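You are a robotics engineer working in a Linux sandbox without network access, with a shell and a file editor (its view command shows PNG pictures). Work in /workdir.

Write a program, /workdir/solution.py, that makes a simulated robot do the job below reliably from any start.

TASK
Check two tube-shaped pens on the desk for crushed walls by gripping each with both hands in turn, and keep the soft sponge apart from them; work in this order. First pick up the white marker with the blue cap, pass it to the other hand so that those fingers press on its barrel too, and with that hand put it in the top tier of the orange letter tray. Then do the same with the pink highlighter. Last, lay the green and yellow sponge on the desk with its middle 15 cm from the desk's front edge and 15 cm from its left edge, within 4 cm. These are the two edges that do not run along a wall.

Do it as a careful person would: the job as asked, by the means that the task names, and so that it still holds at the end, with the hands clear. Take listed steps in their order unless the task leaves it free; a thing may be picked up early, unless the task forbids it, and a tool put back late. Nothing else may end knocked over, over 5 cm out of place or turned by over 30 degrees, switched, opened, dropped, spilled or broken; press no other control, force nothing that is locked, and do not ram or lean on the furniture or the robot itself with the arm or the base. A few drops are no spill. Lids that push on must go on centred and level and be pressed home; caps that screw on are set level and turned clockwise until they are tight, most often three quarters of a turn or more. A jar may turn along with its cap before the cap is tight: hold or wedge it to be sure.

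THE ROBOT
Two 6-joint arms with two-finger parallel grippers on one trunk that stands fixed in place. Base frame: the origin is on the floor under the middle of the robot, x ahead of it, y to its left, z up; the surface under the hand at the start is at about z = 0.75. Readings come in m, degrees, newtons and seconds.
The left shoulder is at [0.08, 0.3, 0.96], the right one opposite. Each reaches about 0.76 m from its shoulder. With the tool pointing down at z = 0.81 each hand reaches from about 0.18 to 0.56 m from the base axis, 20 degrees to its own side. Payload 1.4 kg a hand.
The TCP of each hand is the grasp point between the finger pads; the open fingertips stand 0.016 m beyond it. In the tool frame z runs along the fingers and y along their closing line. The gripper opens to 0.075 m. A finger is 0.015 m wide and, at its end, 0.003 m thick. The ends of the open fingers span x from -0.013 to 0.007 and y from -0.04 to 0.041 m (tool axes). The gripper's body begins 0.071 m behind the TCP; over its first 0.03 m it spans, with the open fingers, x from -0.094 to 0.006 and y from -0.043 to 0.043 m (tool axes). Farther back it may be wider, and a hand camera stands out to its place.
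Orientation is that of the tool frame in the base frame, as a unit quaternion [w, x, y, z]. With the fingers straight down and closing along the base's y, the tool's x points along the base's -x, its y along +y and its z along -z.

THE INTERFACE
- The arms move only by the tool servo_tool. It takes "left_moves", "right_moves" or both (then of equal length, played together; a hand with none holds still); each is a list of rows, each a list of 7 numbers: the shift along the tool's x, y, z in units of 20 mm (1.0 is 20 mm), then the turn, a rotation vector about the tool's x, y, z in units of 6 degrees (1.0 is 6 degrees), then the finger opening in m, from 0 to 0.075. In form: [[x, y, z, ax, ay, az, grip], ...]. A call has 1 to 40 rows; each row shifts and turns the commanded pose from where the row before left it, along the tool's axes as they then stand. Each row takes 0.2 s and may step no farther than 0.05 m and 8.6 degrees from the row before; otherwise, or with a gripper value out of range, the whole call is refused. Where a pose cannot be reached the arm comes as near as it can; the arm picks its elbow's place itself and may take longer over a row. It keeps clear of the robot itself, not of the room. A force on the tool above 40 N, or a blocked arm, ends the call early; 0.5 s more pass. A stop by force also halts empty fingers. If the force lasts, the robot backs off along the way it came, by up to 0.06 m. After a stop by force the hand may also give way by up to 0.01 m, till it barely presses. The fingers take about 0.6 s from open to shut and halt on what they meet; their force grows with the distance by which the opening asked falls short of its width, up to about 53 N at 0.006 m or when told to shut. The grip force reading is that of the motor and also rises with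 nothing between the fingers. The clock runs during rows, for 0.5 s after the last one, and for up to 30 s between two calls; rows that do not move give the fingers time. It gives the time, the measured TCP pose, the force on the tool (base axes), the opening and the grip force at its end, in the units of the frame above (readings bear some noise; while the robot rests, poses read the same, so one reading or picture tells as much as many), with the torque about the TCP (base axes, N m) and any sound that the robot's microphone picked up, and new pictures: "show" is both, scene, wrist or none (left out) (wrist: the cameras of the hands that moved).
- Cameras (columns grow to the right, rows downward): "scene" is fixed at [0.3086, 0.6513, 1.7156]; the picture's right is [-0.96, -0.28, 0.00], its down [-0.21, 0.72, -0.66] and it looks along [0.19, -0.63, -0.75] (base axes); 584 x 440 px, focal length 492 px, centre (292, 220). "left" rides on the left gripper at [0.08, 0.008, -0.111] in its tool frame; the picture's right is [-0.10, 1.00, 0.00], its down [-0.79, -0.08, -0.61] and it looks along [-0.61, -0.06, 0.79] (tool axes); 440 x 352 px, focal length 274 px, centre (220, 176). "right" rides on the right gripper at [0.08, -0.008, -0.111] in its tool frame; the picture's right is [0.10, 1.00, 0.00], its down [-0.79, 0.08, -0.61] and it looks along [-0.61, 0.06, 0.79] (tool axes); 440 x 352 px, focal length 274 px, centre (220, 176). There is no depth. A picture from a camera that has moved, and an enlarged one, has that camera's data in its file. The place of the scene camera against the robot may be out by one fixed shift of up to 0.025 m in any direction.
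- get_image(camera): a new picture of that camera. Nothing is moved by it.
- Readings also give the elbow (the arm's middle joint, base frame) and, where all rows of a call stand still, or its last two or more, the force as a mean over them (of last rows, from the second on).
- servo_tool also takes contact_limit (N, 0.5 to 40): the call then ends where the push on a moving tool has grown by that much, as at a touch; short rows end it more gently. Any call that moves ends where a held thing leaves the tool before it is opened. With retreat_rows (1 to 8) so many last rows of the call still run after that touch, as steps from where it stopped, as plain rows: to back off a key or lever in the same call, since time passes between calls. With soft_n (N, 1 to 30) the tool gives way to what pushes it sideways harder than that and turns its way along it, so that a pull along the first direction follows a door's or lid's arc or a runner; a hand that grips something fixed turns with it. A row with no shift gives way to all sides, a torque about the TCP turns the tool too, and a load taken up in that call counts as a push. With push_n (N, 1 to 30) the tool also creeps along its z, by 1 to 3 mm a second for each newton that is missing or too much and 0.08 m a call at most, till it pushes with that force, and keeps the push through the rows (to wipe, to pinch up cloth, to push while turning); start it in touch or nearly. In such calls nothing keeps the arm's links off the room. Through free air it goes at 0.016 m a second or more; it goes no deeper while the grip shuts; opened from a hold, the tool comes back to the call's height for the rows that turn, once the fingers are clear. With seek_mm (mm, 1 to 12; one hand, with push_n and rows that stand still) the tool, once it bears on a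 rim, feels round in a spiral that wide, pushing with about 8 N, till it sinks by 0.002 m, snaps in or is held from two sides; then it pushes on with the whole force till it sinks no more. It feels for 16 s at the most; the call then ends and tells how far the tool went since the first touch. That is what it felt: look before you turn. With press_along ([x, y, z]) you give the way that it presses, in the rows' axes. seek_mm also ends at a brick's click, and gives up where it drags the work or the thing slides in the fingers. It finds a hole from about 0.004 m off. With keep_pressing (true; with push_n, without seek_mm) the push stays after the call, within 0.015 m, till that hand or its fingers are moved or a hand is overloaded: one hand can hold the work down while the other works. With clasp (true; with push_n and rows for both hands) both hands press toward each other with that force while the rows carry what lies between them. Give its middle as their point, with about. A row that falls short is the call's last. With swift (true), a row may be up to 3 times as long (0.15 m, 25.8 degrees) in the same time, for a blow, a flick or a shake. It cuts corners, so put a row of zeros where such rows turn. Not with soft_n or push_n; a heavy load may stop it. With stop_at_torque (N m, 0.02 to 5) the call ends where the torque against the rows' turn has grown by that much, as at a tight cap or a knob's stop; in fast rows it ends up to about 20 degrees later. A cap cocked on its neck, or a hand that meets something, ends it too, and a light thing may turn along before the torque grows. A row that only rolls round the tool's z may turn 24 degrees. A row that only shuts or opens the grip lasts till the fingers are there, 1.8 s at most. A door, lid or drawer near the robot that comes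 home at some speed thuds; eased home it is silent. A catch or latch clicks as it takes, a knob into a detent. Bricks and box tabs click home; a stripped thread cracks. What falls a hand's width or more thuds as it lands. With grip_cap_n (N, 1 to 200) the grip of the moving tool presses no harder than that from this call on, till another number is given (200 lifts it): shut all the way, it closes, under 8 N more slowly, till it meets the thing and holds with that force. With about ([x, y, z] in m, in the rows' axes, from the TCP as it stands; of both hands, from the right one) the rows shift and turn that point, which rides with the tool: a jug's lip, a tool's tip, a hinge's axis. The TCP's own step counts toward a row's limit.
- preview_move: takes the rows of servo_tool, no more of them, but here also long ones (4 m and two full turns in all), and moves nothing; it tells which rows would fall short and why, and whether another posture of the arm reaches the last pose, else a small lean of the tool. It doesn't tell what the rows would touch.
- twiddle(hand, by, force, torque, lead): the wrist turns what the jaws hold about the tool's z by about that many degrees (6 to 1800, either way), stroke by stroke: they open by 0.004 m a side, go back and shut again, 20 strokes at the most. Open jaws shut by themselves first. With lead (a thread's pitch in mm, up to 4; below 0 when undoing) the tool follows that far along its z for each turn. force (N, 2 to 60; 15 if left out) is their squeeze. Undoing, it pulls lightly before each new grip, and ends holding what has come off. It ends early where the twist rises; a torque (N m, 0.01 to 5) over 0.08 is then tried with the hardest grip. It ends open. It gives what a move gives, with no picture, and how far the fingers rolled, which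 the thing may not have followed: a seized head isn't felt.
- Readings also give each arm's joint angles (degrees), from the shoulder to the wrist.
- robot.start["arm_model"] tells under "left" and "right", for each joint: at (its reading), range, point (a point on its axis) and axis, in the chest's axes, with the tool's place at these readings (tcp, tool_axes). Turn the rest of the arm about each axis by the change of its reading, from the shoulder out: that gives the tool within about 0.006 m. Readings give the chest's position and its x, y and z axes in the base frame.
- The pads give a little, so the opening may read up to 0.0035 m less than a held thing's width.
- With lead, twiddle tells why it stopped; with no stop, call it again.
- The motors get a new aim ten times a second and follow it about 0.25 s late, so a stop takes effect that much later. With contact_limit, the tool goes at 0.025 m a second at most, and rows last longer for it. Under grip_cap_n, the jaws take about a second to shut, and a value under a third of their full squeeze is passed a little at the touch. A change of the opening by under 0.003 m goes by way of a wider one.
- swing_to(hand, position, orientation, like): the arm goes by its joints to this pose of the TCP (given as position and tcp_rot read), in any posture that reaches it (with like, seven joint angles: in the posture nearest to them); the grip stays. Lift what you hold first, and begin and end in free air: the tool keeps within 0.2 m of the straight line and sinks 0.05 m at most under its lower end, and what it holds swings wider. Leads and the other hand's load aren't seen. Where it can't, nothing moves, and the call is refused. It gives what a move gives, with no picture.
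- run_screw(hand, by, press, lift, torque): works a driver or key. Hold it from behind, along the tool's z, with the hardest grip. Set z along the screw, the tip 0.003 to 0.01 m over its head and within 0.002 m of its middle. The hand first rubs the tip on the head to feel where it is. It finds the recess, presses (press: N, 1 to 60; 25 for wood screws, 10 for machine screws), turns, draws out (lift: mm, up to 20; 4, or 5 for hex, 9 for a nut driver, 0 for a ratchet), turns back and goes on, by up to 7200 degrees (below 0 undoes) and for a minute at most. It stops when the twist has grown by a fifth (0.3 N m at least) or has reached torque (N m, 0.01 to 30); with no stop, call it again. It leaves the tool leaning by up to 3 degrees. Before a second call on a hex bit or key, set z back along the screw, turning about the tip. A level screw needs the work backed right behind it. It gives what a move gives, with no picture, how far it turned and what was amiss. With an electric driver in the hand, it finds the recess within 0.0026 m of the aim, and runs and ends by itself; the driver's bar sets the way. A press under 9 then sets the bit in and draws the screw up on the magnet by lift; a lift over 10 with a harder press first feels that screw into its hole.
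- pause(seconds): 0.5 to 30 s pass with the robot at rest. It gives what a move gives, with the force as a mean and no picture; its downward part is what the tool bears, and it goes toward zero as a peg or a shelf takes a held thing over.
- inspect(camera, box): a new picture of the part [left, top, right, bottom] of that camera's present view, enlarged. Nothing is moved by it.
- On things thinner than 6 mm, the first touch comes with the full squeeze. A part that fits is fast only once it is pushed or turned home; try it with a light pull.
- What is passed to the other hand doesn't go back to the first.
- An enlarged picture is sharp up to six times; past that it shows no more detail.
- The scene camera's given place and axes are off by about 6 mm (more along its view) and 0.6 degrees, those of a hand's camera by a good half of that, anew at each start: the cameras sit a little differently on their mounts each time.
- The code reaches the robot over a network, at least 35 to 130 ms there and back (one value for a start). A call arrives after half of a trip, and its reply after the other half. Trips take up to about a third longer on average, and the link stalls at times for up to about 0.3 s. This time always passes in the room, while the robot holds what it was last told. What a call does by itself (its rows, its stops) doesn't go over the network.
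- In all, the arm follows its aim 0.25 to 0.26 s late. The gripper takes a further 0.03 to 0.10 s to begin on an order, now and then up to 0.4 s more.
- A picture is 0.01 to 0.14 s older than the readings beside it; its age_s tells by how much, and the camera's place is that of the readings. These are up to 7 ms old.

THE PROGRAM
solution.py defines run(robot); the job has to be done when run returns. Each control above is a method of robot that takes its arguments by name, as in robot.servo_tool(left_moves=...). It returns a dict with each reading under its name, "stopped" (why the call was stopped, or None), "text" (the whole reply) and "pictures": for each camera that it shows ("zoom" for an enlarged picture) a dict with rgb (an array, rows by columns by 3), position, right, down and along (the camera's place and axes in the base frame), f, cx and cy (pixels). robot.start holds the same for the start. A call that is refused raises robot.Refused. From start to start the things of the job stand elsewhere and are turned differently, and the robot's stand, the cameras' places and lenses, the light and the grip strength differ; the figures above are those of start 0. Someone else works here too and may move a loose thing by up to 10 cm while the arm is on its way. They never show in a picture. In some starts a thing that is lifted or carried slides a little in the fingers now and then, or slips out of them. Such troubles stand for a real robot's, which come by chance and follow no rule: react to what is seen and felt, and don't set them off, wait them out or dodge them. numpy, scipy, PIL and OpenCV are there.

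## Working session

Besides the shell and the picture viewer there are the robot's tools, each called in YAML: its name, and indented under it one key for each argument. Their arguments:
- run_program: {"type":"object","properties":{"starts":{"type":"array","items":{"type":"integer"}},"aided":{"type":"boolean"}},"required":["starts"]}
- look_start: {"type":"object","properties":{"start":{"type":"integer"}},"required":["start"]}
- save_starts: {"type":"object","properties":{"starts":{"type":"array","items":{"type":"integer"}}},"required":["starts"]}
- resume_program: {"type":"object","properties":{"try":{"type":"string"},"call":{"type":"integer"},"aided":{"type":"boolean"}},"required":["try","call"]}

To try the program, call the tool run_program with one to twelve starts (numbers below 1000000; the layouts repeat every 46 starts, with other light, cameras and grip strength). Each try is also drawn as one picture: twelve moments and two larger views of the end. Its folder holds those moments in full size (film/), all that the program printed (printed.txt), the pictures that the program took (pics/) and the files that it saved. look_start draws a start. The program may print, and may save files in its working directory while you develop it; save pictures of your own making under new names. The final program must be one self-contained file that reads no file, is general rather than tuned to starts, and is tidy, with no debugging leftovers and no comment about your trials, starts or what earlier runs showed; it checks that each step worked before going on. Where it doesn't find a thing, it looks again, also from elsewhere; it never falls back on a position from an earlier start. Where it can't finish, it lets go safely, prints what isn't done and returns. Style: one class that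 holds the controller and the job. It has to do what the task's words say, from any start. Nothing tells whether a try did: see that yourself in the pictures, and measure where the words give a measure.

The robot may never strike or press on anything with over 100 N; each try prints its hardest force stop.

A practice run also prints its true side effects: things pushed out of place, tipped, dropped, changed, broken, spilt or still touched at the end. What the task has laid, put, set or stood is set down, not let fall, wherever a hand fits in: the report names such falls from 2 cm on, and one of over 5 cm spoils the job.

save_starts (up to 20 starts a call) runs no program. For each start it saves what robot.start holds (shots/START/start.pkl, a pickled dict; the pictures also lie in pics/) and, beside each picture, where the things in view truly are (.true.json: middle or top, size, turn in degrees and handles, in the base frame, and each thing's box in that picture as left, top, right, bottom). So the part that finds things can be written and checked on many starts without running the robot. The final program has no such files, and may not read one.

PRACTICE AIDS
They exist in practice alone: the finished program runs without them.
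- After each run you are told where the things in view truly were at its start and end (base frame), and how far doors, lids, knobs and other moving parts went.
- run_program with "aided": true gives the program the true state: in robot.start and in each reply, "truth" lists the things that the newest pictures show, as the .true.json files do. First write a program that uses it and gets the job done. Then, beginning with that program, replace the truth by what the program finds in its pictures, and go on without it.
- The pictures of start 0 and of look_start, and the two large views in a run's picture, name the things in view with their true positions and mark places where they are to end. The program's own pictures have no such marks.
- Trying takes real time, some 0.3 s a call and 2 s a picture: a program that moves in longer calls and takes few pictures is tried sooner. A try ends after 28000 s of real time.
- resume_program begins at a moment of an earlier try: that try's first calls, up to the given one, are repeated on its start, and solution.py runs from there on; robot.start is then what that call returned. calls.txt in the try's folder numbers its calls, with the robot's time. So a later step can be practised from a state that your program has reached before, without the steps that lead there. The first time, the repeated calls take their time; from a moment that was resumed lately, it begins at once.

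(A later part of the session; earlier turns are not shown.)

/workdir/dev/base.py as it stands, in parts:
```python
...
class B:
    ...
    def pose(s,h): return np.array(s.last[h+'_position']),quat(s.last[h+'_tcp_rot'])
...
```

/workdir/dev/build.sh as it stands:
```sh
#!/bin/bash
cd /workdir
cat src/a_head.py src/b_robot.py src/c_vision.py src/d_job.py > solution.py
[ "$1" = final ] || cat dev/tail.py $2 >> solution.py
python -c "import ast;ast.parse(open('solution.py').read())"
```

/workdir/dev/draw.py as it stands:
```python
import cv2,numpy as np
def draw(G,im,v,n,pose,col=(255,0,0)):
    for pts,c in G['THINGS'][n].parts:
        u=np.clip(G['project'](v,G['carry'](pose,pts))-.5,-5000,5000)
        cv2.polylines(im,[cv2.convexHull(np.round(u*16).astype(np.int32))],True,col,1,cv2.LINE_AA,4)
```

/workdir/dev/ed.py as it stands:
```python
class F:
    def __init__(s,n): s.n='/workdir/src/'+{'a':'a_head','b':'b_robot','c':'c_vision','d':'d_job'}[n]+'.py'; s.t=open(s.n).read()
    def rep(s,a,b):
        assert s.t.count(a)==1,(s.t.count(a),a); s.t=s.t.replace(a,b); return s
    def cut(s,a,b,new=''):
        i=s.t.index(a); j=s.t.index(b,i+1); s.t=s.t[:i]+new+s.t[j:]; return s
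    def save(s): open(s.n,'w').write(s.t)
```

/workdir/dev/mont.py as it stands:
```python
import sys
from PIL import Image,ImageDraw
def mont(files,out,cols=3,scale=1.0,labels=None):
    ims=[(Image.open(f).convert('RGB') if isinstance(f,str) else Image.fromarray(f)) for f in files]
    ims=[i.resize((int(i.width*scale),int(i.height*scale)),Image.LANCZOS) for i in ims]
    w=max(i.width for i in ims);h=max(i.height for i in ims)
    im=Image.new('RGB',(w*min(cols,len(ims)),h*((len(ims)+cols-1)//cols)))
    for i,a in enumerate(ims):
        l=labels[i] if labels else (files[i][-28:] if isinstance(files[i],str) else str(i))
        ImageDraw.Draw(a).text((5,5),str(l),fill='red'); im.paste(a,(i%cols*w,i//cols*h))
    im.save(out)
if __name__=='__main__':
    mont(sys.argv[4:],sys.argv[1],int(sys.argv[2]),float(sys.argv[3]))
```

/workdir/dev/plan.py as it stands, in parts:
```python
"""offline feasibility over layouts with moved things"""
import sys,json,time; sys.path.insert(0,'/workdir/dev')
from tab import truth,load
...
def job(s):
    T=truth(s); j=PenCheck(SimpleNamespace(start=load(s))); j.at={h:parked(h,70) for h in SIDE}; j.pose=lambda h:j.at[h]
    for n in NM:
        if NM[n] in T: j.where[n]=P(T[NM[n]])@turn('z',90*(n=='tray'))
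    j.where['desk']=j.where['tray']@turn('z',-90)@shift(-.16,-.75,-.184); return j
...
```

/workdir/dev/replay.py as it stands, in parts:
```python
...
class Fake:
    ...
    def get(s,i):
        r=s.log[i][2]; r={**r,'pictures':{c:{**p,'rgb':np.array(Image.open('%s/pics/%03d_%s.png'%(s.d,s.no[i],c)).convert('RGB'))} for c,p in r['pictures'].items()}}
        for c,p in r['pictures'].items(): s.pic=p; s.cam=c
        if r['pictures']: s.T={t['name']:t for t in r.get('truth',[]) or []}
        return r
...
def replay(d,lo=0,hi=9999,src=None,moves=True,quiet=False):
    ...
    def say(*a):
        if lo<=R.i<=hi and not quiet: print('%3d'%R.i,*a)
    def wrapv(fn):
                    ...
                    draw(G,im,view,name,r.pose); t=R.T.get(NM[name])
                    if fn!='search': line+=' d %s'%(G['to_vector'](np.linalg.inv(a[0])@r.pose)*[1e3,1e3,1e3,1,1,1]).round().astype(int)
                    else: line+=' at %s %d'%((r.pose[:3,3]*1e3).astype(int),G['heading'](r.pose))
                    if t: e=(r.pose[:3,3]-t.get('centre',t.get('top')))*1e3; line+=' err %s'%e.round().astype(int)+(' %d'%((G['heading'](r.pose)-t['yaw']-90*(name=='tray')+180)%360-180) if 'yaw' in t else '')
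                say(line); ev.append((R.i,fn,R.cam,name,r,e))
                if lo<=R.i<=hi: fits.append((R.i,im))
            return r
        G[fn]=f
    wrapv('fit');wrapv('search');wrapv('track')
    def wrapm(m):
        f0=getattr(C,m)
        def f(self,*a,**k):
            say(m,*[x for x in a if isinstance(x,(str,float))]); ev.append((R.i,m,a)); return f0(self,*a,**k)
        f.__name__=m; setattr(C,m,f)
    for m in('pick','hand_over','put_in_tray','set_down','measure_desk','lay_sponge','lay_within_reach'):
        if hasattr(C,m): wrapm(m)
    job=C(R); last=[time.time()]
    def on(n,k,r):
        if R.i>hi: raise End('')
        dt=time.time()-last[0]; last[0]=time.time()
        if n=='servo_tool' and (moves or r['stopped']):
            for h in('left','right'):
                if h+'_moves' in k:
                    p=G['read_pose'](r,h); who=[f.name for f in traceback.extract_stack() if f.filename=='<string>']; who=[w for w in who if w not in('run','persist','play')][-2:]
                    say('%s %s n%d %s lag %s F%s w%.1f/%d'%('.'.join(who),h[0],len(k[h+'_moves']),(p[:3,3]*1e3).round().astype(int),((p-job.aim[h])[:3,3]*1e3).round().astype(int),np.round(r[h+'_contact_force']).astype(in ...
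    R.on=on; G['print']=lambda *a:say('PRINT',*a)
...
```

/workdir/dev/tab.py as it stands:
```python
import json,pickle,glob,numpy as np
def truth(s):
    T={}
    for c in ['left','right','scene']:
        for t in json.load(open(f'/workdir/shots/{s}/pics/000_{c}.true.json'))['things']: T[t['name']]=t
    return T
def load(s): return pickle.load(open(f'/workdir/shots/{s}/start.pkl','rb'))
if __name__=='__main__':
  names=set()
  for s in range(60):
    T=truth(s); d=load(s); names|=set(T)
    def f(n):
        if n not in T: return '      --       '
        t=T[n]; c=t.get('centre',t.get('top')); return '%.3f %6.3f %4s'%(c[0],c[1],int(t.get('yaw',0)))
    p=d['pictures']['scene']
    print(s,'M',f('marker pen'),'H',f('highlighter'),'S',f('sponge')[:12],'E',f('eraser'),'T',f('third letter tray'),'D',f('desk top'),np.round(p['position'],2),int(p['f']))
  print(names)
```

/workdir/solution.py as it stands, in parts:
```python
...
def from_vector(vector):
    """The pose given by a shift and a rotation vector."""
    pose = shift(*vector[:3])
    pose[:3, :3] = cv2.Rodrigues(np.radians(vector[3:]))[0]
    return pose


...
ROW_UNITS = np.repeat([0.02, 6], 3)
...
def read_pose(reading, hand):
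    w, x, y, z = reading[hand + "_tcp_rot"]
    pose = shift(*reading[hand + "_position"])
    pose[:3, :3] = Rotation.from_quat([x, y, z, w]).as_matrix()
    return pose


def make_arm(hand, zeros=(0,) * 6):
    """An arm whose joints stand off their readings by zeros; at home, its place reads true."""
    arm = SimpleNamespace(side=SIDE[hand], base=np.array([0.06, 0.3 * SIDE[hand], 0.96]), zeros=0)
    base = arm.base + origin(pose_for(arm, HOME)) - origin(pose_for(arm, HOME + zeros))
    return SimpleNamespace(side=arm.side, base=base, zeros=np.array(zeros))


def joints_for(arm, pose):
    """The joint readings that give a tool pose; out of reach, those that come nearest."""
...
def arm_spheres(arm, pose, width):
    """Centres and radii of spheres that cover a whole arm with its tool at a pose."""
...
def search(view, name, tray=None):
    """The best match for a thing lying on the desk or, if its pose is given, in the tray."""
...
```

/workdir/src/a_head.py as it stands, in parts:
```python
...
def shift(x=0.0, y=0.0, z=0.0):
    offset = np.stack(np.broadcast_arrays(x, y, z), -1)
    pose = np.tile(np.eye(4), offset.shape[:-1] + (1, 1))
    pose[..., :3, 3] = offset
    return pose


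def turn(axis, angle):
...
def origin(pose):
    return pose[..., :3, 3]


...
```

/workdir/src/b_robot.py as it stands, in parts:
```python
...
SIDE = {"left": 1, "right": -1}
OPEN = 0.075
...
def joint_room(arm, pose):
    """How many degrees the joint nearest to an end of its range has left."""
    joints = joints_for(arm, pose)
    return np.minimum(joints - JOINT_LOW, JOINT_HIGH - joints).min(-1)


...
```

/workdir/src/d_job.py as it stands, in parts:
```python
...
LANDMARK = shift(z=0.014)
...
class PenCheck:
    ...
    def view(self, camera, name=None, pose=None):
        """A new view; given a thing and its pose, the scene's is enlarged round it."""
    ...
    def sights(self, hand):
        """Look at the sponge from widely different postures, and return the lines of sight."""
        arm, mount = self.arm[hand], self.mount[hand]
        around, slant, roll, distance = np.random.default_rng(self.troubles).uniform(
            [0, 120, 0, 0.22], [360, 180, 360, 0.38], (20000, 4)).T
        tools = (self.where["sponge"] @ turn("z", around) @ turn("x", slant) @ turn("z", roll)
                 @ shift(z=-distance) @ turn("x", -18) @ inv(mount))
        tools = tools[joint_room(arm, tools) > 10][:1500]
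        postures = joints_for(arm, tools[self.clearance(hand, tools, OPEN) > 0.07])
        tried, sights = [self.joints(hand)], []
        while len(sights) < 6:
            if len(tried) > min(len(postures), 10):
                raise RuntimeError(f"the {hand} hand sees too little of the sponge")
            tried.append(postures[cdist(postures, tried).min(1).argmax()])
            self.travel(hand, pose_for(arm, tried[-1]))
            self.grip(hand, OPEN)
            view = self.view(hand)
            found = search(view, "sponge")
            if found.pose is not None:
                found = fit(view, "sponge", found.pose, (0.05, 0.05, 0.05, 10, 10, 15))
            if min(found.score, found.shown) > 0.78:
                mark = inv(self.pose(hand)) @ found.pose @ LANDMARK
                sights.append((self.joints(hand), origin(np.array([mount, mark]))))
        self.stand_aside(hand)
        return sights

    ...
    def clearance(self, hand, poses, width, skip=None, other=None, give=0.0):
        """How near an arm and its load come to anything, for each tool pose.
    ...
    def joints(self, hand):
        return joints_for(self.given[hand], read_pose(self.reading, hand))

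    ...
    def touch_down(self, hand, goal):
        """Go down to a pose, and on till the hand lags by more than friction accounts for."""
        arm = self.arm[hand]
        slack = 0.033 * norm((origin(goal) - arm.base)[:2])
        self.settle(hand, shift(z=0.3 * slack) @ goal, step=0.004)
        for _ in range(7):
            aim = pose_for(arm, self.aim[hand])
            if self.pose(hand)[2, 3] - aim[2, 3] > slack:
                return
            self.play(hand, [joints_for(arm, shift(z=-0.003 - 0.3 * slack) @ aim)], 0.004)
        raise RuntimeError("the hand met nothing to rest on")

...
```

```bash
cd /workdir && python - <<'E'
import sys; sys.path.insert(0,'/workdir/dev')
from ed import F
d=F('d')
d.rep('''                mark = inv(self.pose(hand)) @ found.pose @ LANDMARK
                sights.append((self.joints(hand), origin(np.array([mount, mark]))))
''','''                line = inv(self.pose(hand)) @ [view.pose, found.pose @ LANDMARK]
                sights.append((self.joints(hand), origin(line)))
''').rep('arm, mount = self.arm[hand], self.mount[hand]','arm = self.arm[hand]').rep('turn("x", -18) @ inv(mount))','turn("x", -18) @ inv(self.mount[hand]))').save()
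t=open('dev/replay.py').read()
t=t.replace(";wrapv('track')","").replace("p=G['read_pose'](r,h);","p=G['pose_for'](job.arm[h],G['joints_for'](job.given[h],G['read_pose'](r,h)));").replace("((p-job.aim[h])[:3,3]*1e3)","((p-G['pose_for'](job.arm[h],job.aim[h]))[:3,3]*1e3)").replace("for m in('pick',","for m in('calibrate','pick',")
t=t.replace("    def wrapm(m):","""    fa=G['fit_arms']
    def fa2(*a):
        r=fa(*a); say('ARMS',{h:v.zeros for h,v in r[0].items()},r[1]*1e3,'miss %.1f'%(r[2]*1e3)); ev.append((R.i,'arms',r)); return r
    G['fit_arms']=fa2
    def wrapm(m):""").replace("lag %s","moved %s")
open('dev/replay.py','w').write(t)
E
dev/build.sh dev; cat dev/base.py | head -40; cat dev/plan.py | head -30
```

```text
import pickle
import numpy as np
from scipy.spatial.transform import Rotation as Rot

def quat(q): return Rot.from_quat([q[1],q[2],q[3],q[0]]).as_matrix()
def rv(v): return Rot.from_rotvec(np.radians(v)).as_matrix()
DOWN=np.diag([-1.,1,-1])
def tool(yaw,pitch=0,roll=0):
    return rv([0,0,yaw])@rv([0,-pitch,0])@rv([roll,0,0])@DOWN
class B:
    def __init__(s,robot):
        s.r=robot; s.last=robot.start; s.log=[('start',{},robot.start)]
        s.cmd={h:s.pose(h) for h in('left','right')}
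        s.grip={h:.075 for h in s.cmd}
        s.T={t['name']:t for t in s.things(robot.start)}
    def things(s,r):
        t=r.get('truth',[])
        return t.get('things',[]) if isinstance(t,dict) else t
    def call(s,n,**k):
        r=getattr(s.r,n)(**k); s.log.append((n,k,r))
        if 'left_position' in r or 'right_position' in r: s.last={**s.last,**r}
        for t in s.things(r): s.T[t['name']]=t
        return r
    def pose(s,h): return np.array(s.last[h+'_position']),quat(s.last[h+'_tcp_rot'])
    def move(s,step=.03,ang=7,hold=0,**k):
        goals={h:k.pop(h) for h in('left','right') if h in k}
        n=1
        for h,(p,R) in goals.items():
            p0,R0=s.cmd[h]
            n=max(n,int(np.ceil(np.linalg.norm(p-p0)/step)),int(np.ceil(np.degrees(Rot.from_matrix(R0.T@R).magnitude())/ang)))
        for h,(p,R) in goals.items():
            p0,R0=s.cmd[h]; w=np.degrees(Rot.from_matrix(R0.T@R).as_rotvec())/n; rows=[]; Rc=R0
            for i in range(n):
                rows.append([*map(float,Rc.T@(np.array(p)-p0)/n/.02),*map(float,w/6),s.grip[h]]); Rc=Rc@rv(w)
            k[h+'_moves']=rows+[[0]*6+[s.grip[h]]]*hold; s.cmd[h]=(np.array(p,float),R)
        r=s.call('servo_tool',**k)
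        for h,(p,R) in goals.items():
            q,Q=s.pose(h)
            print('%.1f'%r['clock'],h,'cmd',np.round(p,3),'err mm',np.round((q-p)*1e3,1),'deg',np.round(np.degrees(Rot.from_matrix(Q@R.T).as_rotvec()),1),'F',r[h+'_contact_force'],'w',r[h+'_width'],r[h+'_gripper_force'],r[h+'_joint angles'],r['stopped'])
        return r
"""offline feasibility over layouts with moved things"""
import sys,json,time; sys.path.insert(0,'/workdir/dev')
from tab import truth,load
exec(open('/workdir/solution.py').read().split('# ======== development')[0])
NM={'marker':'marker pen','highlighter':'highlighter','sponge':'sponge','tray':'third letter tray'}
def P(t):
    if 'corners' in t:
        c=np.array(t['corners'])[:,:2]; k=max([c[1]-c[0],c[2]-c[1]],key=norm); y=np.degrees(np.arctan2(k[1],k[0]))
    else: y=t['yaw']
    return shift(*t.get('centre',t.get('top')))@turn('z',y)
def job(s):
    T=truth(s); j=PenCheck(SimpleNamespace(start=load(s))); j.at={h:parked(h,70) for h in SIDE}; j.pose=lambda h:j.at[h]
    for n in NM:
        if NM[n] in T: j.where[n]=P(T[NM[n]])@turn('z',90*(n=='tray'))
    j.where['desk']=j.where['tray']@turn('z',-90)@shift(-.16,-.75,-.184); return j
if __name__=='__main__':
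    import collections; rng=np.random.default_rng(0); C=collections.Counter()
    for s in range(46):
        j=job(s)
        for n in(*PENS,'sponge'):
            if n not in j.where: continue
            p0=j.where[n]; ch=[('right','give'),('right','move'),('left','move')][n=='sponge':]
            for k in range(7):
                a=rng.uniform(0,6.3); p=p0 if k==0 else shift(*rng.uniform(.05,.1)*np.array([np.cos(a),np.sin(a)]))@p0@turn('z',rng.uniform(-15,15))
                f=filling(n)
                if k and (j.inland(p)<.03 or min((box_distance(carry(inv(b[0])@p,f[:,:3]),b[1])-f[:,3]).min() for m,q in j.where.items() if m not in(n,'desk') for b in boxes(m,q))<.01): continue
                j.where[n]=p; r=next((c for c in ch if j.rate_grips(n,*c).max()>-np.inf),None); C[n[0],k>0,r]+=1
                if r is None or (k==0 and r!=ch[0]): print(s,n,k,r,origin(p).round(2),int(heading(p)))
            del j.where[n]
    for k in sorted(C,key=str): print(k,C[k])
```

```bash
cd /workdir && sed -i 's/parked(h,70)/parked(j.arm[h],70)/' dev/plan.py && cat > dev/t24.py <<'E'
from plan import *
out=[]
for s in range(46):
    j=job(s); r=[]
    for hand in SIDE:
        arm=j.arm[hand]
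        around, slant, roll, distance = np.random.default_rng(0).uniform([0, 120, 0, 0.22], [360, 180, 360, 0.38], (20000, 4)).T
        tools = (j.where["sponge"] @ turn("z", around) @ turn("x", slant) @ turn("z", roll) @ shift(z=-distance) @ turn("x", -18) @ inv(j.mount[hand]))
        tools = tools[joint_room(arm, tools) > 10][:1500]
        r.append(int((j.clearance(hand, tools, OPEN) > 0.07).sum()))
    out.append((s,*r))
print(out)
E
cd dev && python t24.py
```

```text
[(0, 591, 1030), (1, 694, 917), (2, 745, 977), (3, 808, 1028), (4, 757, 825), (5, 588, 1000), (6, 810, 940), (7, 624, 902), (8, 706, 943), (9, 651, 829), (10, 621, 847), (11, 711, 816), (12, 432, 974), (13, 751, 900), (14, 627, 962), (15, 486, 822), (16, 711, 898), (17, 632, 1049), (18, 564, 996), (19, 696, 871), (20, 659, 1078), (21, 722, 873), (22, 388, 820), (23, 671, 854), (24, 716, 476), (25, 800, 849), (26, 603, 910), (27, 539, 731), (28, 702, 894), (29, 667, 910), (30, 705, 800), (31, 695, 847), (32, 752, 966), (33, 615, 898), (34, 819, 994), (35, 758, 931), (36, 761, 1063), (37, 526, 856), (38, 757, 839), (39, 700, 900), (40, 780, 886), (41, 572, 820), (42, 722, 977), (43, 651, 924), (44, 633, 979), (45, 702, 926)]
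```

run_program:
  starts: [18,21,22,24]
  aided: true

```text
start 18: the program ran to its end; ended at 500 s after 189 calls; force stops 0; side effects: none; picture: runs/023_start18/film.png
truly, at the start (base frame, m): marker pen middle [0.547, -0.233, 0.759], turned 139.0 degrees; third letter tray top [0.77, 0.101, 0.934], turned -46.0 degrees; highlighter middle [0.429, -0.311, 0.758], turned -140.0 degrees; sponge middle [0.438, -0.1, 0.766]; desk top top [0.894, -0.377, 0.75], turned -45.0 degrees; eraser middle [0.381, -0.496, 0.756], turned -45.0 degrees; lower front tray link middle [0.634, -0.032, 0.825], turned to 0.0 degrees (shut 0.0, open 39.0); upper front tray link middle [0.687, 0.02, 0.914], turned to 0.0 degrees (shut 0.0, open 39.0); second tray tier middle [0.733, 0.065, 0.856], turned to 0.0 degrees (shut 0.0, open 39.0); three-tier letter tray middle [0.663, -0.003, 0.784], turned -46.0 degrees; lower rear tray link middle [0.756, 0.088, 0.825], turned to 0.0 degrees (shut 0.0, open 39.0); third tray tier middle [0.786, 0.117, 0.945], turned to 0.0 degrees (shut 0.0, open 39.0); upper rear tray link middle [0.809, 0.14, 0.914], turned to 0.0 degrees (shut 0.0, open 39.0); voucher file cover middle [0.818, -0.353, 0.752], turned to -0.0 degrees (shut 101.0, open 0.0)
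truly, at the end (base frame, m): marker pen middle [0.725, 0.031, 0.944], turned 12.0 degrees; third letter tray top [0.77, 0.101, 0.934], turned -46.0 degrees; highlighter middle [0.73, 0.07, 0.942], turned 34.0 degrees; sponge middle [0.331, -0.3, 0.766]; desk top top [0.894, -0.377, 0.75], turned -45.0 degrees; eraser middle [0.381, -0.496, 0.756], turned -45.0 degrees
truly, parts that move: lower front tray link turns from 0 (shut) to 39 (open) degrees: 0 at the start, 0 to 0 on the way, 0 at the end; upper front tray link turns from 0 (shut) to 39 (open) degrees: 0 at the start, 0 to 0 on the way, 0 at the end; second tray tier turns from 0 (shut) to 39 (open) degrees: 0 at the start, 0 to 0 on the way, 0 at the end; lower rear tray link turns from 0 (shut) to 39 (open) degrees: 0 at the start, 0 to 0 on the way, 0 at the end; third tray tier turns from 0 (shut) to 39 (open) degrees: 0 at the start, 0 to 0 on the way, 0 at the end; upper rear tray link turns from 0 (shut) to 39 (open) degrees: 0 at the start, 0 to 0 on the way, 0 at the end; voucher file cover turns from 101 (shut) to 0 (open) degrees: -0 at the start, -0 to -0 on the way, -0 at the end; bill file cover turns from 101 (shut) to 0 (open) degrees: -0 at the start, -0 to -0 on the way, -0 at the end
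Trouble in passing the marker into the top tier: stopped in row 8 (right hand): the held thing left the tool; the commanded pose is now the measured one
All done.

start 21: the program ran to its end; ended at 431 s after 173 calls; force stops 0; side effects: none; picture: runs/023_start21/film.png
truly, at the start (base frame, m): marker pen middle [0.49, -0.124, 0.759], turned -137.0 degrees; third letter tray top [0.808, 0.21, 0.934], turned -46.0 degrees; highlighter middle [0.392, -0.26, 0.758], turned 6.0 degrees; sponge middle [0.405, -0.019, 0.766]; desk top top [0.929, -0.271, 0.75], turned -45.0 degrees; eraser middle [0.419, -0.387, 0.756], turned -45.0 degrees; lower front tray link middle [0.672, 0.077, 0.825], turned to 0.0 degrees (shut 0.0, open 39.0); upper front tray link middle [0.726, 0.129, 0.914], turned to 0.0 degrees (shut 0.0, open 39.0); three-tier letter tray middle [0.702, 0.106, 0.784], turned -46.0 degrees; second tray tier middle [0.771, 0.174, 0.856], turned to 0.0 degrees (shut 0.0, open 39.0); lower rear tray link middle [0.794, 0.197, 0.825], turned to 0.0 degrees (shut 0.0, open 39.0); third tray tier middle [0.824, 0.226, 0.945], turned to 0.0 degrees (shut 0.0, open 39.0)
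truly, at the end (base frame, m): marker pen middle [0.779, 0.111, 0.942], turned 7.0 degrees; third letter tray top [0.808, 0.21, 0.934], turned -46.0 degrees; highlighter middle [0.762, 0.167, 0.942], turned 17.0 degrees; sponge middle [0.368, -0.186, 0.766]; desk top top [0.929, -0.271, 0.75], turned -45.0 degrees; eraser middle [0.419, -0.387, 0.756], turned -45.0 degrees
truly, parts that move: lower front tray link turns from 0 (shut) to 39 (open) degrees: 0 at the start, 0 to 0 on the way, 0 at the end; upper front tray link turns from 0 (shut) to 39 (open) degrees: 0 at the start, 0 to 0 on the way, 0 at the end; second tray tier turns from 0 (shut) to 39 (open) degrees: 0 at the start, 0 to 0 on the way, 0 at the end; lower rear tray link turns from 0 (shut) to 39 (open) degrees: 0 at the start, 0 to 0 on the way, 0 at the end; third tray tier turns from 0 (shut) to 39 (open) degrees: 0 at the start, 0 to 0 on the way, 0 at the end; voucher file cover turns from 101 (shut) to 0 (open) degrees: -0 at the start, -0 to -0 on the way, -0 at the end; upper rear tray link turns from 0 (shut) to 39 (open) degrees: 0 at the start, 0 to 0 on the way, 0 at the end; bill file cover turns from 101 (shut) to 0 (open) degrees: -0 at the start, -0 to -0 on the way, -0 at the end
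All done.

start 22: the program ran to its end; ended at 458 s after 173 calls; force stops 0; side effects: none; picture: runs/023_start22/film.png
truly, at the start (base frame, m): marker pen middle [0.519, -0.266, 0.759], turned -66.0 degrees; third letter tray top [0.712, 0.114, 0.934], turned -46.0 degrees; highlighter middle [0.25, -0.275, 0.758], turned 58.0 degrees; sponge middle [0.38, -0.087, 0.766]; desk top top [0.823, -0.377, 0.75], turned -45.0 degrees; lower front tray link middle [0.576, -0.019, 0.825], turned to 0.0 degrees (shut 0.0, open 39.0); upper front tray link middle [0.629, 0.033, 0.914], turned to 0.0 degrees (shut 0.0, open 39.0); second tray tier middle [0.675, 0.077, 0.856], turned to 0.0 degrees (shut 0.0, open 39.0); lower rear tray link middle [0.698, 0.101, 0.825], turned to 0.0 degrees (shut 0.0, open 39.0); three-tier letter tray middle [0.605, 0.01, 0.784], turned -46.0 degrees; third tray tier middle [0.728, 0.13, 0.945], turned to 0.0 degrees (shut 0.0, open 39.0); voucher file cover middle [0.748, -0.353, 0.752], turned to -0.0 degrees (shut 101.0, open 0.0); upper rear tray link middle [0.751, 0.153, 0.914], turned to 0.0 degrees (shut 0.0, open 39.0)
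truly, at the end (base frame, m): marker pen middle [0.695, 0.025, 0.942], turned 17.0 degrees; third letter tray top [0.712, 0.114, 0.934], turned -46.0 degrees; highlighter middle [0.679, 0.084, 0.942], turned 36.0 degrees; sponge middle [0.257, -0.289, 0.766]; desk top top [0.823, -0.377, 0.75], turned -45.0 degrees
truly, parts that move: lower front tray link turns from 0 (shut) to 39 (open) degrees: 0 at the start, 0 to 0 on the way, 0 at the end; upper front tray link turns from 0 (shut) to 39 (open) degrees: 0 at the start, 0 to 0 on the way, 0 at the end; second tray tier turns from 0 (shut) to 39 (open) degrees: 0 at the start, 0 to 0 on the way, 0 at the end; lower rear tray link turns from 0 (shut) to 39 (open) degrees: 0 at the start, 0 to 0 on the way, 0 at the end; third tray tier turns from 0 (shut) to 39 (open) degrees: 0 at the start, 0 to 0 on the way, 0 at the end; voucher file cover turns from 101 (shut) to 0 (open) degrees: -0 at the start, -0 to -0 on the way, -0 at the end; upper rear tray link turns from 0 (shut) to 39 (open) degrees: 0 at the start, 0 to 0 on the way, 0 at the end; voucher file spine turns from 90 (shut) to 0 (open) degrees: 0 at the start, 0 to 0 on the way, 0 at the end
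All done.

start 24: the program ran to its end; ended at 788 s after 272 calls; force stops 0; side effects: none; picture: runs/023_start24/film.png
truly, at the start (base frame, m): marker pen middle [0.468, 0.199, 0.759], turned 86.0 degrees; third letter tray top [0.392, 0.667, 0.934], turned -1.0 degrees; highlighter middle [0.311, 0.077, 0.758], turned -32.0 degrees; sponge middle [0.359, 0.236, 0.766]; lower front tray link middle [0.39, 0.477, 0.825], turned to 0.0 degrees (shut 0.0, open 39.0); upper front tray link middle [0.391, 0.551, 0.914], turned to 0.0 degrees (shut 0.0, open 39.0); three-tier letter tray middle [0.39, 0.518, 0.784], turned -1.0 degrees; second tray tier middle [0.391, 0.615, 0.856], turned to 0.0 degrees (shut 0.0, open 39.0); eraser middle [0.54, -0.03, 0.756], turned 0.0 degrees; lower rear tray link middle [0.391, 0.648, 0.825], turned to 0.0 degrees (shut 0.0, open 39.0); third tray tier middle [0.392, 0.689, 0.945], turned to 0.0 degrees (shut 0.0, open 39.0); voucher file cover middle [0.778, 0.329, 0.752], turned to -0.0 degrees (shut 101.0, open 0.0); upper rear tray link middle [0.392, 0.722, 0.914], turned to 0.0 degrees (shut 0.0, open 39.0)
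truly, at the end (base frame, m): marker pen middle [0.426, 0.596, 0.942], turned 92.0 degrees; third letter tray top [0.391, 0.667, 0.934], turned -1.0 degrees; highlighter middle [0.376, 0.593, 0.942], turned 79.0 degrees; sponge middle [0.39, 0.025, 0.766]; upper front tray link middle [0.39, 0.551, 0.914], turned to 0.0 degrees (shut 0.0, open 39.0); third tray tier middle [0.392, 0.689, 0.945], turned to 0.0 degrees (shut 0.0, open 39.0); second tray tier middle [0.391, 0.615, 0.856], turned to 0.0 degrees (shut 0.0, open 39.0); lower front tray link middle [0.39, 0.477, 0.825], turned to 0.0 degrees (shut 0.0, open 39.0); upper rear tray link middle [0.392, 0.722, 0.914], turned to 0.0 degrees (shut 0.0, open 39.0); lower rear tray link middle [0.391, 0.648, 0.825], turned to 0.0 degrees (shut 0.0, open 39.0); three-tier letter tray middle [0.39, 0.518, 0.784], turned -1.0 degrees
truly, parts that move: lower front tray link turns from 0 (shut) to 39 (open) degrees: 0 at the start, 0 to 0 on the way, 0 at the end; upper front tray link turns from 0 (shut) to 39 (open) degrees: 0 at the start, 0 to 0 on the way, 0 at the end; second tray tier turns from 0 (shut) to 39 (open) degrees: 0 at the start, 0 to 0 on the way, 0 at the end; lower rear tray link turns from 0 (shut) to 39 (open) degrees: 0 at the start, 0 to 0 on the way, 0 at the end; third tray tier turns from 0 (shut) to 39 (open) degrees: 0 at the start, 0 to 0 on the way, 0 at the end; voucher file cover turns from 101 (shut) to 0 (open) degrees: -0 at the start, -0 to -0 on the way, -0 at the end; upper rear tray link turns from 0 (shut) to 39 (open) degrees: 0 at the start, 0 to 0 on the way, 0 at the end; bill file cover turns from 101 (shut) to 0 (open) degrees: -0 at the start, -0 to -0 on the way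, -0 at the end
Trouble in calibrating the arms: the left arm fell short
Trouble in calibrating the arms: the left arm fell short
All done.
```

```bash
cd /workdir && python dev/sum.py 023; python dev/replay.py 023_start22 | cut -c1-150 > /tmp/o22.txt & python dev/replay.py 023_start18 | cut -c1-150 > /tmp/o18.txt; wait; cat /tmp/o22.txt
```

```text
023_start18 L18 499s m[-81 -19  10] h[-50   5   8] tray0 sponge[ 3 -6 16] [(71, 'stopped in row 8 (right hand): the held thing left the tool;')]
023_start21 L21 430s m[-90 -51   8] h[-63   1   8] tray0 sponge[-1  1 16] 
023_start22 L22 458s m[-74 -52   8] h[-45   1   8] tray0 sponge[-7 -1 16] 
023_start24 L24 787s m[-70 -36   8] h[-74  14   8] tray1 sponge[-3 -4 16] 
  5   search scene tray s0.97 v0.99 at [735 129 933] 43 err [23 16  0] 0
  6   search scene mark s0.79 v0.89 at [ 539 -249  759] -67 err [20 16  0] -1
  6   search scene high s0.86 v0.96 at [ 264 -257  758] 57 err [15 17  0] 0
  6   search scene spon s0.92 v0.92 at [398 -67 766] 133 err [19 19  0]
  6 calibrate
  7   search scene spon s0.92 v0.92 at [398 -67 766] 134 err [19 20  0]
  8   search zoom spon s0.95 v1.00 at [398 -67 766] 134 err [19 20  0]
 12   search right spon s0.97 v1.00 at [ 380 -100  766] 134 err [  1 -13   0]
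 12   fit right spon s0.99 v1.00 d [ 2 -1  5  3 -2 -1] err [  0 -12   5]
 16   search right spon s0.94 v0.94 at [ 376 -105  766] 133 err [ -3 -18   0]
 16   fit right spon s0.99 v0.99 d [ 4  1  2  3 -4  0] err [ -6 -16   2]
 19   search right spon s0.76 v0.75 at [ 356 -104  766] 131 err [-24 -17   0]
 19   fit right spon s0.98 v0.98 d [ -4 -18 -19   7  -2   3] err [ -8  -8 -19]
 22   search right spon s0.88 v0.97 at [387 -67 766] 129 err [ 8 20  0]
 22   fit right spon s0.97 v0.98 d [-9 14 11  5 -4  5] err [ 2  4 11]
 25   search right spon s0.94 v0.97 at [378 -81 766] 131 err [-1  5  0]
 25   fit right spon s0.99 v0.99 d [-1  3  4  5 -5  3] err [-3  2  4]
 29   search right spon s0.87 v0.86 at [371 -95 766] 132 err [-8 -8  0]
 29   fit right spon s0.98 v0.98 d [ 10 -11 -12   4  -3   2] err [ -8   7 -12]
 35   search left spon s0.86 v0.93 at [ 365 -120  766] 135 err [-15 -33   0]
 35   fit left spon s0.99 v0.91 d [ 0 -1 20  8  8  0] err [-14 -33  20]
 39   search left spon s0.83 v1.00 at [ 378 -116  766] 137 err [ -2 -29   0]
 39   fit left spon s0.99 v0.93 d [ 5 13 20  7  6 -3] err [-14 -36  20]
 43   search left spon s0.70 v1.00 at [ 383 -127  766] 136 err [  4 -40   0]
 43   fit left spon s0.99 v0.99 d [ 38 -22  40  -3   5  -3] err [-9  2 40]
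 47   search left spon s0.61 v0.99 at [ 354 -202  766] 129 err [ -26 -116    0]
 47   fit left spon s0.95 v0.96 d [ 60 -67  47  -1   7   3] err [-12 -27  47]
 50   search left spon s0.72 v0.97 at [ 384 -142  766] 136 err [  4 -56   0]
 50   fit left spon s0.99 v0.90 d [37 -2 32  4  4 -3] err [-21 -29  32]
 53   search left spon s0.76 v1.00 at [ 399 -125  766] 135 err [ 19 -39   0]
 53   fit left spon s0.99 v0.99 d [ 24 -14  35  -1   5  -1] err [ 12 -12  35]
 54 ARMS {'right': array([-0.1, -0.3,  0.6, -3.7,  0.9, -0.8]), 'left': array([-0.1,  2.8, -0.9,  7.3, -2.4,  0.3])} [380.4 -85.7 780. ] miss 1.9
 55   search scene spon s0.92 v0.92 at [398 -67 765] 134 err [19 19  0]
 56   search zoom spon s0.95 v1.00 at [398 -67 766] 134 err [19 20  0]
 57   search scene tray s0.97 v0.99 at [717 111 933] 43 err [ 5 -2  0] 0
 58   search scene mark s0.79 v0.89 at [ 520 -268  759] -67 err [ 2 -2  0] -1
 58   search scene high s0.86 v0.96 at [ 246 -276  758] 57 err [-4 -1  0] 0
 58   search scene spon s0.92 v0.92 at [380 -86 766] 133 err [0 1 0]
 59   search scene mark s0.79 v0.89 at [ 520 -267  759] -66 err [ 1 -2  0] 0
 60   search zoom mark s0.84 v0.96 at [ 520 -267  758] -66 err [ 1 -2  0] 0
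 60 pick marker right give
 63   fit right mark s0.92 v0.79 d [-7  3  6  0 -5  0] err [1 6 6] -1
 63   search right mark s0.80 v0.86 at [ 522 -263  759] -66 err [3 2 0] 0
 65   fit right mark s0.86 v0.89 d [ 3  0 -5  0 -1  0] err [2 3 1] 0
 67   fit right mark s0.86 v0.92 d [ 2  1 -4  0 -4  0] err [ 4  1 -4] 0
 70   fit right mark s0.86 v0.87 d [ 2  0 -2  0 -5  0] err [ 3  0 -2] 0
 70 hand_over marker
 72   fit right mark s0.83 v0.83 d [-1  1  0  0  1  0] err [2 2 0] -3
 75   fit left mark s0.90 v0.85 d [ 7 -4  0  0  3  1] err [ 5 -5 -2] 0
 83 put_in_tray marker
 84   fit scene tray s0.97 v0.99 d [1 0 0 0 0 0] err [ 6 -2  0] 0
 84 set_down tray
 86   fit scene tray s0.95 v0.90 d [0 0 0 0 0 0] err [ 6 -2  0] 0
 97   search scene mark s0.68 v0.85 at [702  29 942] 16 err [7 4 1] 0
 98   search zoom mark s0.78 v0.96 at [701  28 942] 16 err [6 4 1] 0
 99   search scene high s0.86 v0.96 at [ 246 -276  758] 57 err [-4 -1  0] 0
100   search zoom high s0.90 v0.98 at [ 246 -276  758] 57 err [-4 -1  0] 0
100 pick highlighter right give
102   fit right high s0.96 v0.98 d [ 2  0  0  0 -1  0] err [-3  1  0] 0
102   search right high s0.96 v0.98 at [ 247 -274  758] 57 err [-3  0  0] 0
104   fit right high s0.95 v0.98 d [ 0  0  0  0 -1  0] err [-3  1  0] 0
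106   fit right high s0.94 v0.97 d [0 1 0 0 0 0] err [-4  1 -1] 0
109   fit right high s0.90 v0.96 d [ 1  0  0  0 -1  0] err [-4  1 -1] 0
109 hand_over highlighter
112   fit right high s0.88 v0.92 d [ 0  1 -1  0 -1  0] err [1 3 3] -1
114   fit left high s0.91 v0.81 d [ 8 -7 -1  0  1  0] err [ 4 -4 -5] 0
123 put_in_tray highlighter
124   fit scene tray s0.94 v0.95 d [7 0 0 0 0 0] err [10  3  0] 0
124 set_down tray
126   fit scene tray s0.94 v0.93 d [-7  0  0  0  0  0] err [ 6 -2  0] 0
138   search scene high s0.80 v0.90 at [687  88 942] 36 err [8 5 0] 0
139   search zoom high s0.91 v0.97 at [687  88 942] 35 err [8 4 0] 0
139 measure_desk
145 lay_sponge
146   search scene spon s0.92 v0.92 at [380 -85 766] 133 err [0 1 0]
147   search zoom spon s0.95 v1.00 at [380 -85 766] 134 err [0 1 0]
147 pick sponge right move
150   fit right spon s0.99 v1.00 d [ 5  0  7  0 -3  0] err [-3  5  7]
150   search right spon s0.94 v1.00 at [378 -83 766] 134 err [-1  4  0]
152   fit right spon s0.99 v0.99 d [ 0  0 -1  0 -3  0] err [-3  5  6]
154   fit right spon s0.99 v0.99 d [ 0  0  0  0 -3  0] err [-3  5  6]
156   fit right spon s0.99 v0.99 d [ 0  0  0  0 -3  0] err [-3  5  6]
158   fit right spon s0.98 v0.98 d [ 0  0 -1  0 -3  0] err [-3  5  5]
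161   fit right spon s0.96 v0.97 d [-2  0  4  0  0  0] err [-1  4  1]
161 set_down desk 0.0
163   fit right spon s0.98 v0.96 d [ 1  0  2  0 -1  0] err [-2  2  2]
171   search right spon s0.95 v1.00 at [ 254 -286  766] 113 err [-2  3  0]
173 PRINT All done.
```

```bash
cd /workdir && sed -n '36,75p' /tmp/o18.txt; python - <<'E'
import pickle
L=pickle.load(open('/workdir/runs/023_start24/log.pkl','rb'))
for i,(n,k,r) in enumerate(L):
    if 'short by' in r.get('text',''): print(i,len(k.get('left_moves',[])),r['text'][:700],L[i-2][2].get('left_joint angles'),r['left_joint angles'])
E
```

```text
 59   search scene mark s0.81 v0.73 at [ 547 -235  759] 139 err [ 1 -2  0] 0
 59   search scene high s0.86 v0.94 at [ 427 -312  758] -139 err [-1 -2  0] 0
 59   search scene spon s0.97 v1.00 at [436 -99 766] 135 err [-2  1  0]
 60   search scene mark s0.80 v0.73 at [ 547 -235  759] 139 err [ 1 -2  0] 0
 61   search zoom mark s0.78 v0.97 at [ 547 -235  759] 139 err [ 1 -3  0] 0
 61 pick marker right give
 63   fit right mark s0.92 v0.84 d [12  3  5  0 -5  1] err [-10   3   5] 0
 63   search right mark s0.81 v0.82 at [ 542 -234  759] 139 err [-5 -2  0] 0
 65   fit right mark s0.93 v0.93 d [ 4  1  1  0 -4  0] err [-13   4   5] 1
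 67   fit right mark s0.92 v0.90 d [ 2 -2 -5  0 -4  0] err [-13   7   0] 1
 70   fit right mark s0.90 v0.93 d [-6  0  0  0  0  2] err [-8  3  0] 0
 70 hand_over marker
 71 hand_over.travel r n40 [ 494 -199  860] moved [-32  20  34] F[-2 -1 -2] w0.0/39 stopped in row 8 (right hand): the held thing left the tool; the c
 73 PRINT Trouble in passing the marker into the top tier: stopped in row 8 (right hand): the held thing left the tool; the commanded pose is now the 
 76   search scene mark s0.79 v0.91 at [ 513 -208  759] 136 err [ 0 -3  1] 0
 77   search zoom mark s0.85 v0.96 at [ 512 -208  759] 136 err [ 0 -3  1] 0
 77 pick marker right give
 79   fit right mark s0.97 v0.85 d [ 3  3 -2  0 -3  1] err [-4 -3 -1] 1
 79   search right mark s0.88 v0.82 at [ 507 -206  759] 138 err [-5 -2  1] 1
 81   fit right mark s0.88 v0.93 d [-2  0 -1  0 -2  1] err [-3 -4 -2] 2
 83   fit right mark s0.78 v0.88 d [-9 -2 -8  0 -9  2] err [  6  -8 -11] 4
 86   fit right mark s0.88 v0.92 d [ 3  0  3  0 -6  0] err [-4 -1  1] 0
 86 hand_over marker
 89   fit right mark s0.90 v0.90 d [ 2  0  1  0 -1  0] err [2 0 4] 2
 91   fit left mark s0.93 v0.87 d [ 2 -6  2  0 -3 -1] err [-2 -5  0] 0
 99 put_in_tray marker
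100   fit scene tray s0.96 v0.98 d [ 0 -1  0  0  0  0] err [3 3 0] 0
100 set_down tray
103   fit scene tray s0.95 v0.94 d [1 1 0 0 0 0] err [3 4 0] 0
114   search scene mark s0.67 v0.87 at [729  30 943] 10 err [ 4 -2 -1] 0
115   search zoom mark s0.80 v0.95 at [728  30 942] 10 err [ 4 -2 -1] 0
116   search scene high s0.86 v0.94 at [ 427 -312  758] -139 err [-1 -2  0] 0
117   search zoom high s0.91 v0.97 at [ 427 -312  758] -139 err [-1 -2  0] 0
117 pick highlighter right give
119   fit right high s0.96 v0.98 d [-5 -4 -3  0 -1  2] err [ 0  4 -3] 2
119   search right high s0.93 v0.95 at [ 427 -308  758] -137 err [-2  2  0] 2
121   fit right high s0.91 v0.95 d [ 4  1  2  0 -1  0] err [-2  1 -1] 2
123   fit right high s0.81 v0.88 d [ 1  1 -1  0 -1  0] err [-3 -1 -2] 2
126   fit right high s0.82 v0.87 d [-1  0  0  0 -2  0] err [ 0  2 -2] 1
126 hand_over highlighter
41 35 clock: 135.1
left_position: [0.2298, 0.2598, 0.9794]
left_tcp_rot: [0.065, 0.863, -0.458, 0.2]
left_contact_force: [0.3, 0.8, 1.9]
left_moment: [0.06, 0.06, -0.02]
left_width: 0.075
left_gripper_force: 0.1
left_joint angles: [-23.0, -41.2, 0.0, 138.7, 73.2, 67.5, 103.0]
left_elbow: [-0.0819, 0.2401, 1.159]
left hand out of reach, approached as far as the arm can: row 28 (row 28: the arm would meet the robot's body; short by 0.003 m and 3.0 degrees)
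right_position: [0.1434, -0.5256, 1.0796]
right_tcp_rot: [0.314, 0.53, 0.757, -0.217]
right_contact_force: [1.0, -1.0, 1.8]
right_moment: [0.08, 0.0, 0.01]
right_width: 0.075
right_gripper_force: 0.1
right_joint angles: [-69.8, -34.2, 0.0, 114.0,  [49.7, -4.1, 0.0, 111.4, 76.2, 115.1, 95.7] [-23.0, -41.2, 0.0, 138.7, 73.2, 67.5, 103.0]
84 40 clock: 280.4
left_position: [0.2437, 0.2671, 0.9139]
left_tcp_rot: [0.15, -0.192, 0.952, -0.185]
left_contact_force: [-0.2, 0.2, -0.4]
left_moment: [-0.08, 0.02, 0.02]
left_width: 0.075
left_gripper_force: 0.1
left_joint angles: [-11.9, -27.8, 0.0, 143.5, 46.3, 68.8, 14.3]
left_elbow: [-0.0411, 0.279, 1.194]
left hand out of reach, approached as far as the arm can: row 25 (row 25: the arm would meet the robot's body; short by 0.003 m and 5.0 degrees)
right_position: [0.1423, -0.5273, 1.0789]
right_tcp_rot: [0.312, 0.529, 0.758, -0.22]
right_contact_force: [-0.1, 0.4, 0.3]
right_moment: [-0.03, 0.04, 0.01]
right_width: 0.075
right_gripper_force: 0.1
right_joint angles: [-70.0, -34.1, 0.0, 114 [-31.4, -38.6, 0.0, 142.7, 62.5, 59.8, 96.7] [-11.9, -27.8, 0.0, 143.5, 46.3, 68.8, 14.3]
```

```bash
cd /workdir && cat > dev/t25.py <<'E'
import pickle,glob
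exec(open('/workdir/solution.py').read().split('# ======== development')[0])
np.set_printoptions(precision=3,suppress=True,linewidth=200)
L=pickle.load(open('/workdir/runs/023_start24/log.pkl','rb')); arm=make_arm('left')
aim=read_pose(L[0][2],'left')
for i,(n,k,r) in enumerate(L[:130]):
    if n=='swing_to' and k['hand']=='left': aim=read_pose(r,'left')
    if 'left_moves' in k:
        P=[]
        for row in k['left_moves']: aim=aim@from_vector(np.array(row[:6])*ROW_UNITS); P.append(aim)
        out=[]
        for j,p in enumerate(P):
            c,rr=arm_spheres(arm,p,OPEN); D=cdist(c[:-16],c[-7:])-rr[:-16,None]-rr[-7:]
            D2=cdist(c[:-21][-1:] if 0 else c[-17:-16],c[-16:-7])-rr[-17]-rr[-16:-7]
            a,b=np.unravel_index(D.argmin(),D.shape)
            out.append((D.min(),D2.min(),j+1,a-len(c),b,joints_for(arm,p).round()))
        m=re.search(r'can: (.*)',r['text'])
        if len(P)>3: print(i,min(out,key=lambda o:o[0])[0].round(3),min(o[1] for o in out).round(3),m and m[1])
        if m:
            j=int(re.search(r'row (\d+)',m[1])[1])
            for o in out[j-4:j+3]: print('   ',*o)
E
python dev/t25.py
```

```text
1 0.085 0.109 None
2 0.085 0.112 None
33 0.084 0.08 None
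34 0.077 0.077 None
37 0.034 0.077 None
38 0.106 0.09 None
41 0.0 0.074 row 28 (row 28: the arm would meet the robot's body; short by 0.003 m and 3.0 degrees)
    0.013386219817977198 0.08327483685064258 25 -119 0 [  19.  -39.  123.   87.   20. -103.]
    0.009850800058323915 0.0829890914441272 26 -119 0 [  21.  -41.  124.   87.   22. -103.]
    0.006838066778032434 0.08270303399054019 27 -119 0 [  24.  -42.  126.   87.   24. -104.]
    0.004415173774446078 0.082416670501986 28 -119 0 [  27.  -44.  127.   87.   26. -104.]
    0.0026413051477630206 0.08213000702961648 29 -119 0 [  30.  -45.  128.   86.   28. -104.]
    0.0015580798031431115 0.08184304966393788 30 -119 0 [  33.  -47.  129.   86.   29. -105.]
    0.0011805162696928093 0.08081554633479203 31 -119 0 [  36.  -48.  130.   86.   31. -105.]
44 0.008 0.083 None
70 0.061 0.085 None
71 0.044 0.072 None
74 0.034 0.072 None
75 0.082 0.079 None
78 0.104 0.077 None
81 0.026 0.078 None
84 -0.008 0.082 row 25 (row 25: the arm would meet the robot's body; short by 0.003 m and 5.0 degrees)
    0.015959025349227253 0.10786611014972351 22 -17 1 [ 13. -28. 129.  61.  21. -19.]
    0.009253452157458868 0.10929043304225235 23 -17 0 [ 12. -28. 130.  60.  21. -15.]
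    0.002429866676731611 0.11067287674661015 24 -17 0 [ 11. -27. 130.  59.  21. -12.]
    -0.0030642394416888 0.11200816139354876 25 -17 0 [ 10. -27. 130.  59.  20.  -8.]
    -0.006728484400452393 0.11329147836231053 26 -17 0 [ 10. -27. 130.  58.  20.  -4.]
    -0.008098920510141432 0.11451848705985877 27 -17 0 [  9. -26. 130.  57.  19.  -0.]
    -0.006946727097197895 0.11568531024254168 28 -17 0 [  8. -26. 130.  57.  19.   3.]
86 0.095 0.121 None
112 -0.043 0.032 None
113 -0.068 0.035 None
116 -0.005 0.034 None
117 0.037 0.111 None
120 0.055 0.099 None
123 0.011 0.083 None
127 0.092 0.047 None
```

```bash
cd /workdir && python - <<'E'
import pickle
L=pickle.load(open('/workdir/runs/023_start24/log.pkl','rb'))
for i in list(range(40,46))+list(range(83,88))+list(range(110,118)):
    n,k,r=L[i]; print(i,n,list(k)[:1],k.get('hand'),len(k.get('left_moves',[])),r.get('left_joint angles'),r.get('left_position'))
E
python dev/replay.py 023_start24 105 135 -m | cut -c1-150
```

```text
40 get_image ['camera'] None 0 None None
41 servo_tool ['left_moves'] None 35 [-23.0, -41.2, 0.0, 138.7, 73.2, 67.5, 103.0] [0.2298, 0.2598, 0.9794]
42 swing_to ['hand'] left 0 [-23.0, -41.2, 0.0, 138.7, 73.2, 67.5, 102.9] [0.2298, 0.2598, 0.9793]
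43 swing_to ['hand'] right 0 [-23.0, -41.2, 0.0, 138.7, 73.2, 67.5, 103.0] [0.2298, 0.2598, 0.9793]
44 servo_tool ['left_moves'] None 32 [-69.7, -33.9, 0.0, 113.9, 55.9, 89.9, 0.3] [0.1434, 0.5241, 1.0773]
45 get_image ['camera'] None 0 None None
83 get_image ['camera'] None 0 None None
84 servo_tool ['left_moves'] None 40 [-11.9, -27.8, 0.0, 143.5, 46.3, 68.8, 14.3] [0.2437, 0.2671, 0.9139]
85 swing_to ['hand'] right 0 [-11.9, -27.8, 0.0, 143.5, 46.3, 68.8, 14.3] [0.2437, 0.2671, 0.914]
86 servo_tool ['left_moves'] None 20 [-69.3, -33.9, 0.0, 114.2, 54.4, 89.6, 0.5] [0.1476, 0.5277, 1.079]
87 get_image ['camera'] None 0 None None
110 servo_tool ['right_moves'] None 0 [-69.4, -34.0, 0.0, 113.7, 54.6, 89.6, 0.5] [0.1471, 0.5282, 1.0821]
111 servo_tool ['right_moves'] None 0 [-69.4, -34.0, 0.0, 113.7, 54.6, 89.6, 0.5] [0.1471, 0.5282, 1.0821]
112 servo_tool ['left_moves'] None 40 [52.1, -14.4, 0.0, 123.6, 80.3, 116.4, -82.3] [0.2513, 0.2381, 0.9923]
113 servo_tool ['left_moves'] None 13 [57.6, 4.0, 0.0, 121.9, 65.2, 122.4, -105.3] [0.2976, 0.1585, 0.9379]
114 servo_tool ['left_moves'] None 3 [57.4, 4.1, 0.0, 121.8, 65.1, 122.4, -105.5] [0.2984, 0.1586, 0.9377]
115 get_image ['camera'] None 0 None None
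116 servo_tool ['left_moves'] None 40 [46.1, 13.8, 0.0, 107.7, 71.6, 120.0, 45.9] [0.2665, 0.1654, 0.9186]
117 servo_tool ['left_moves'] None 15 [42.1, 17.6, 0.0, 102.4, 74.5, 118.8, 101.2] [0.3036, 0.1367, 0.906]
```

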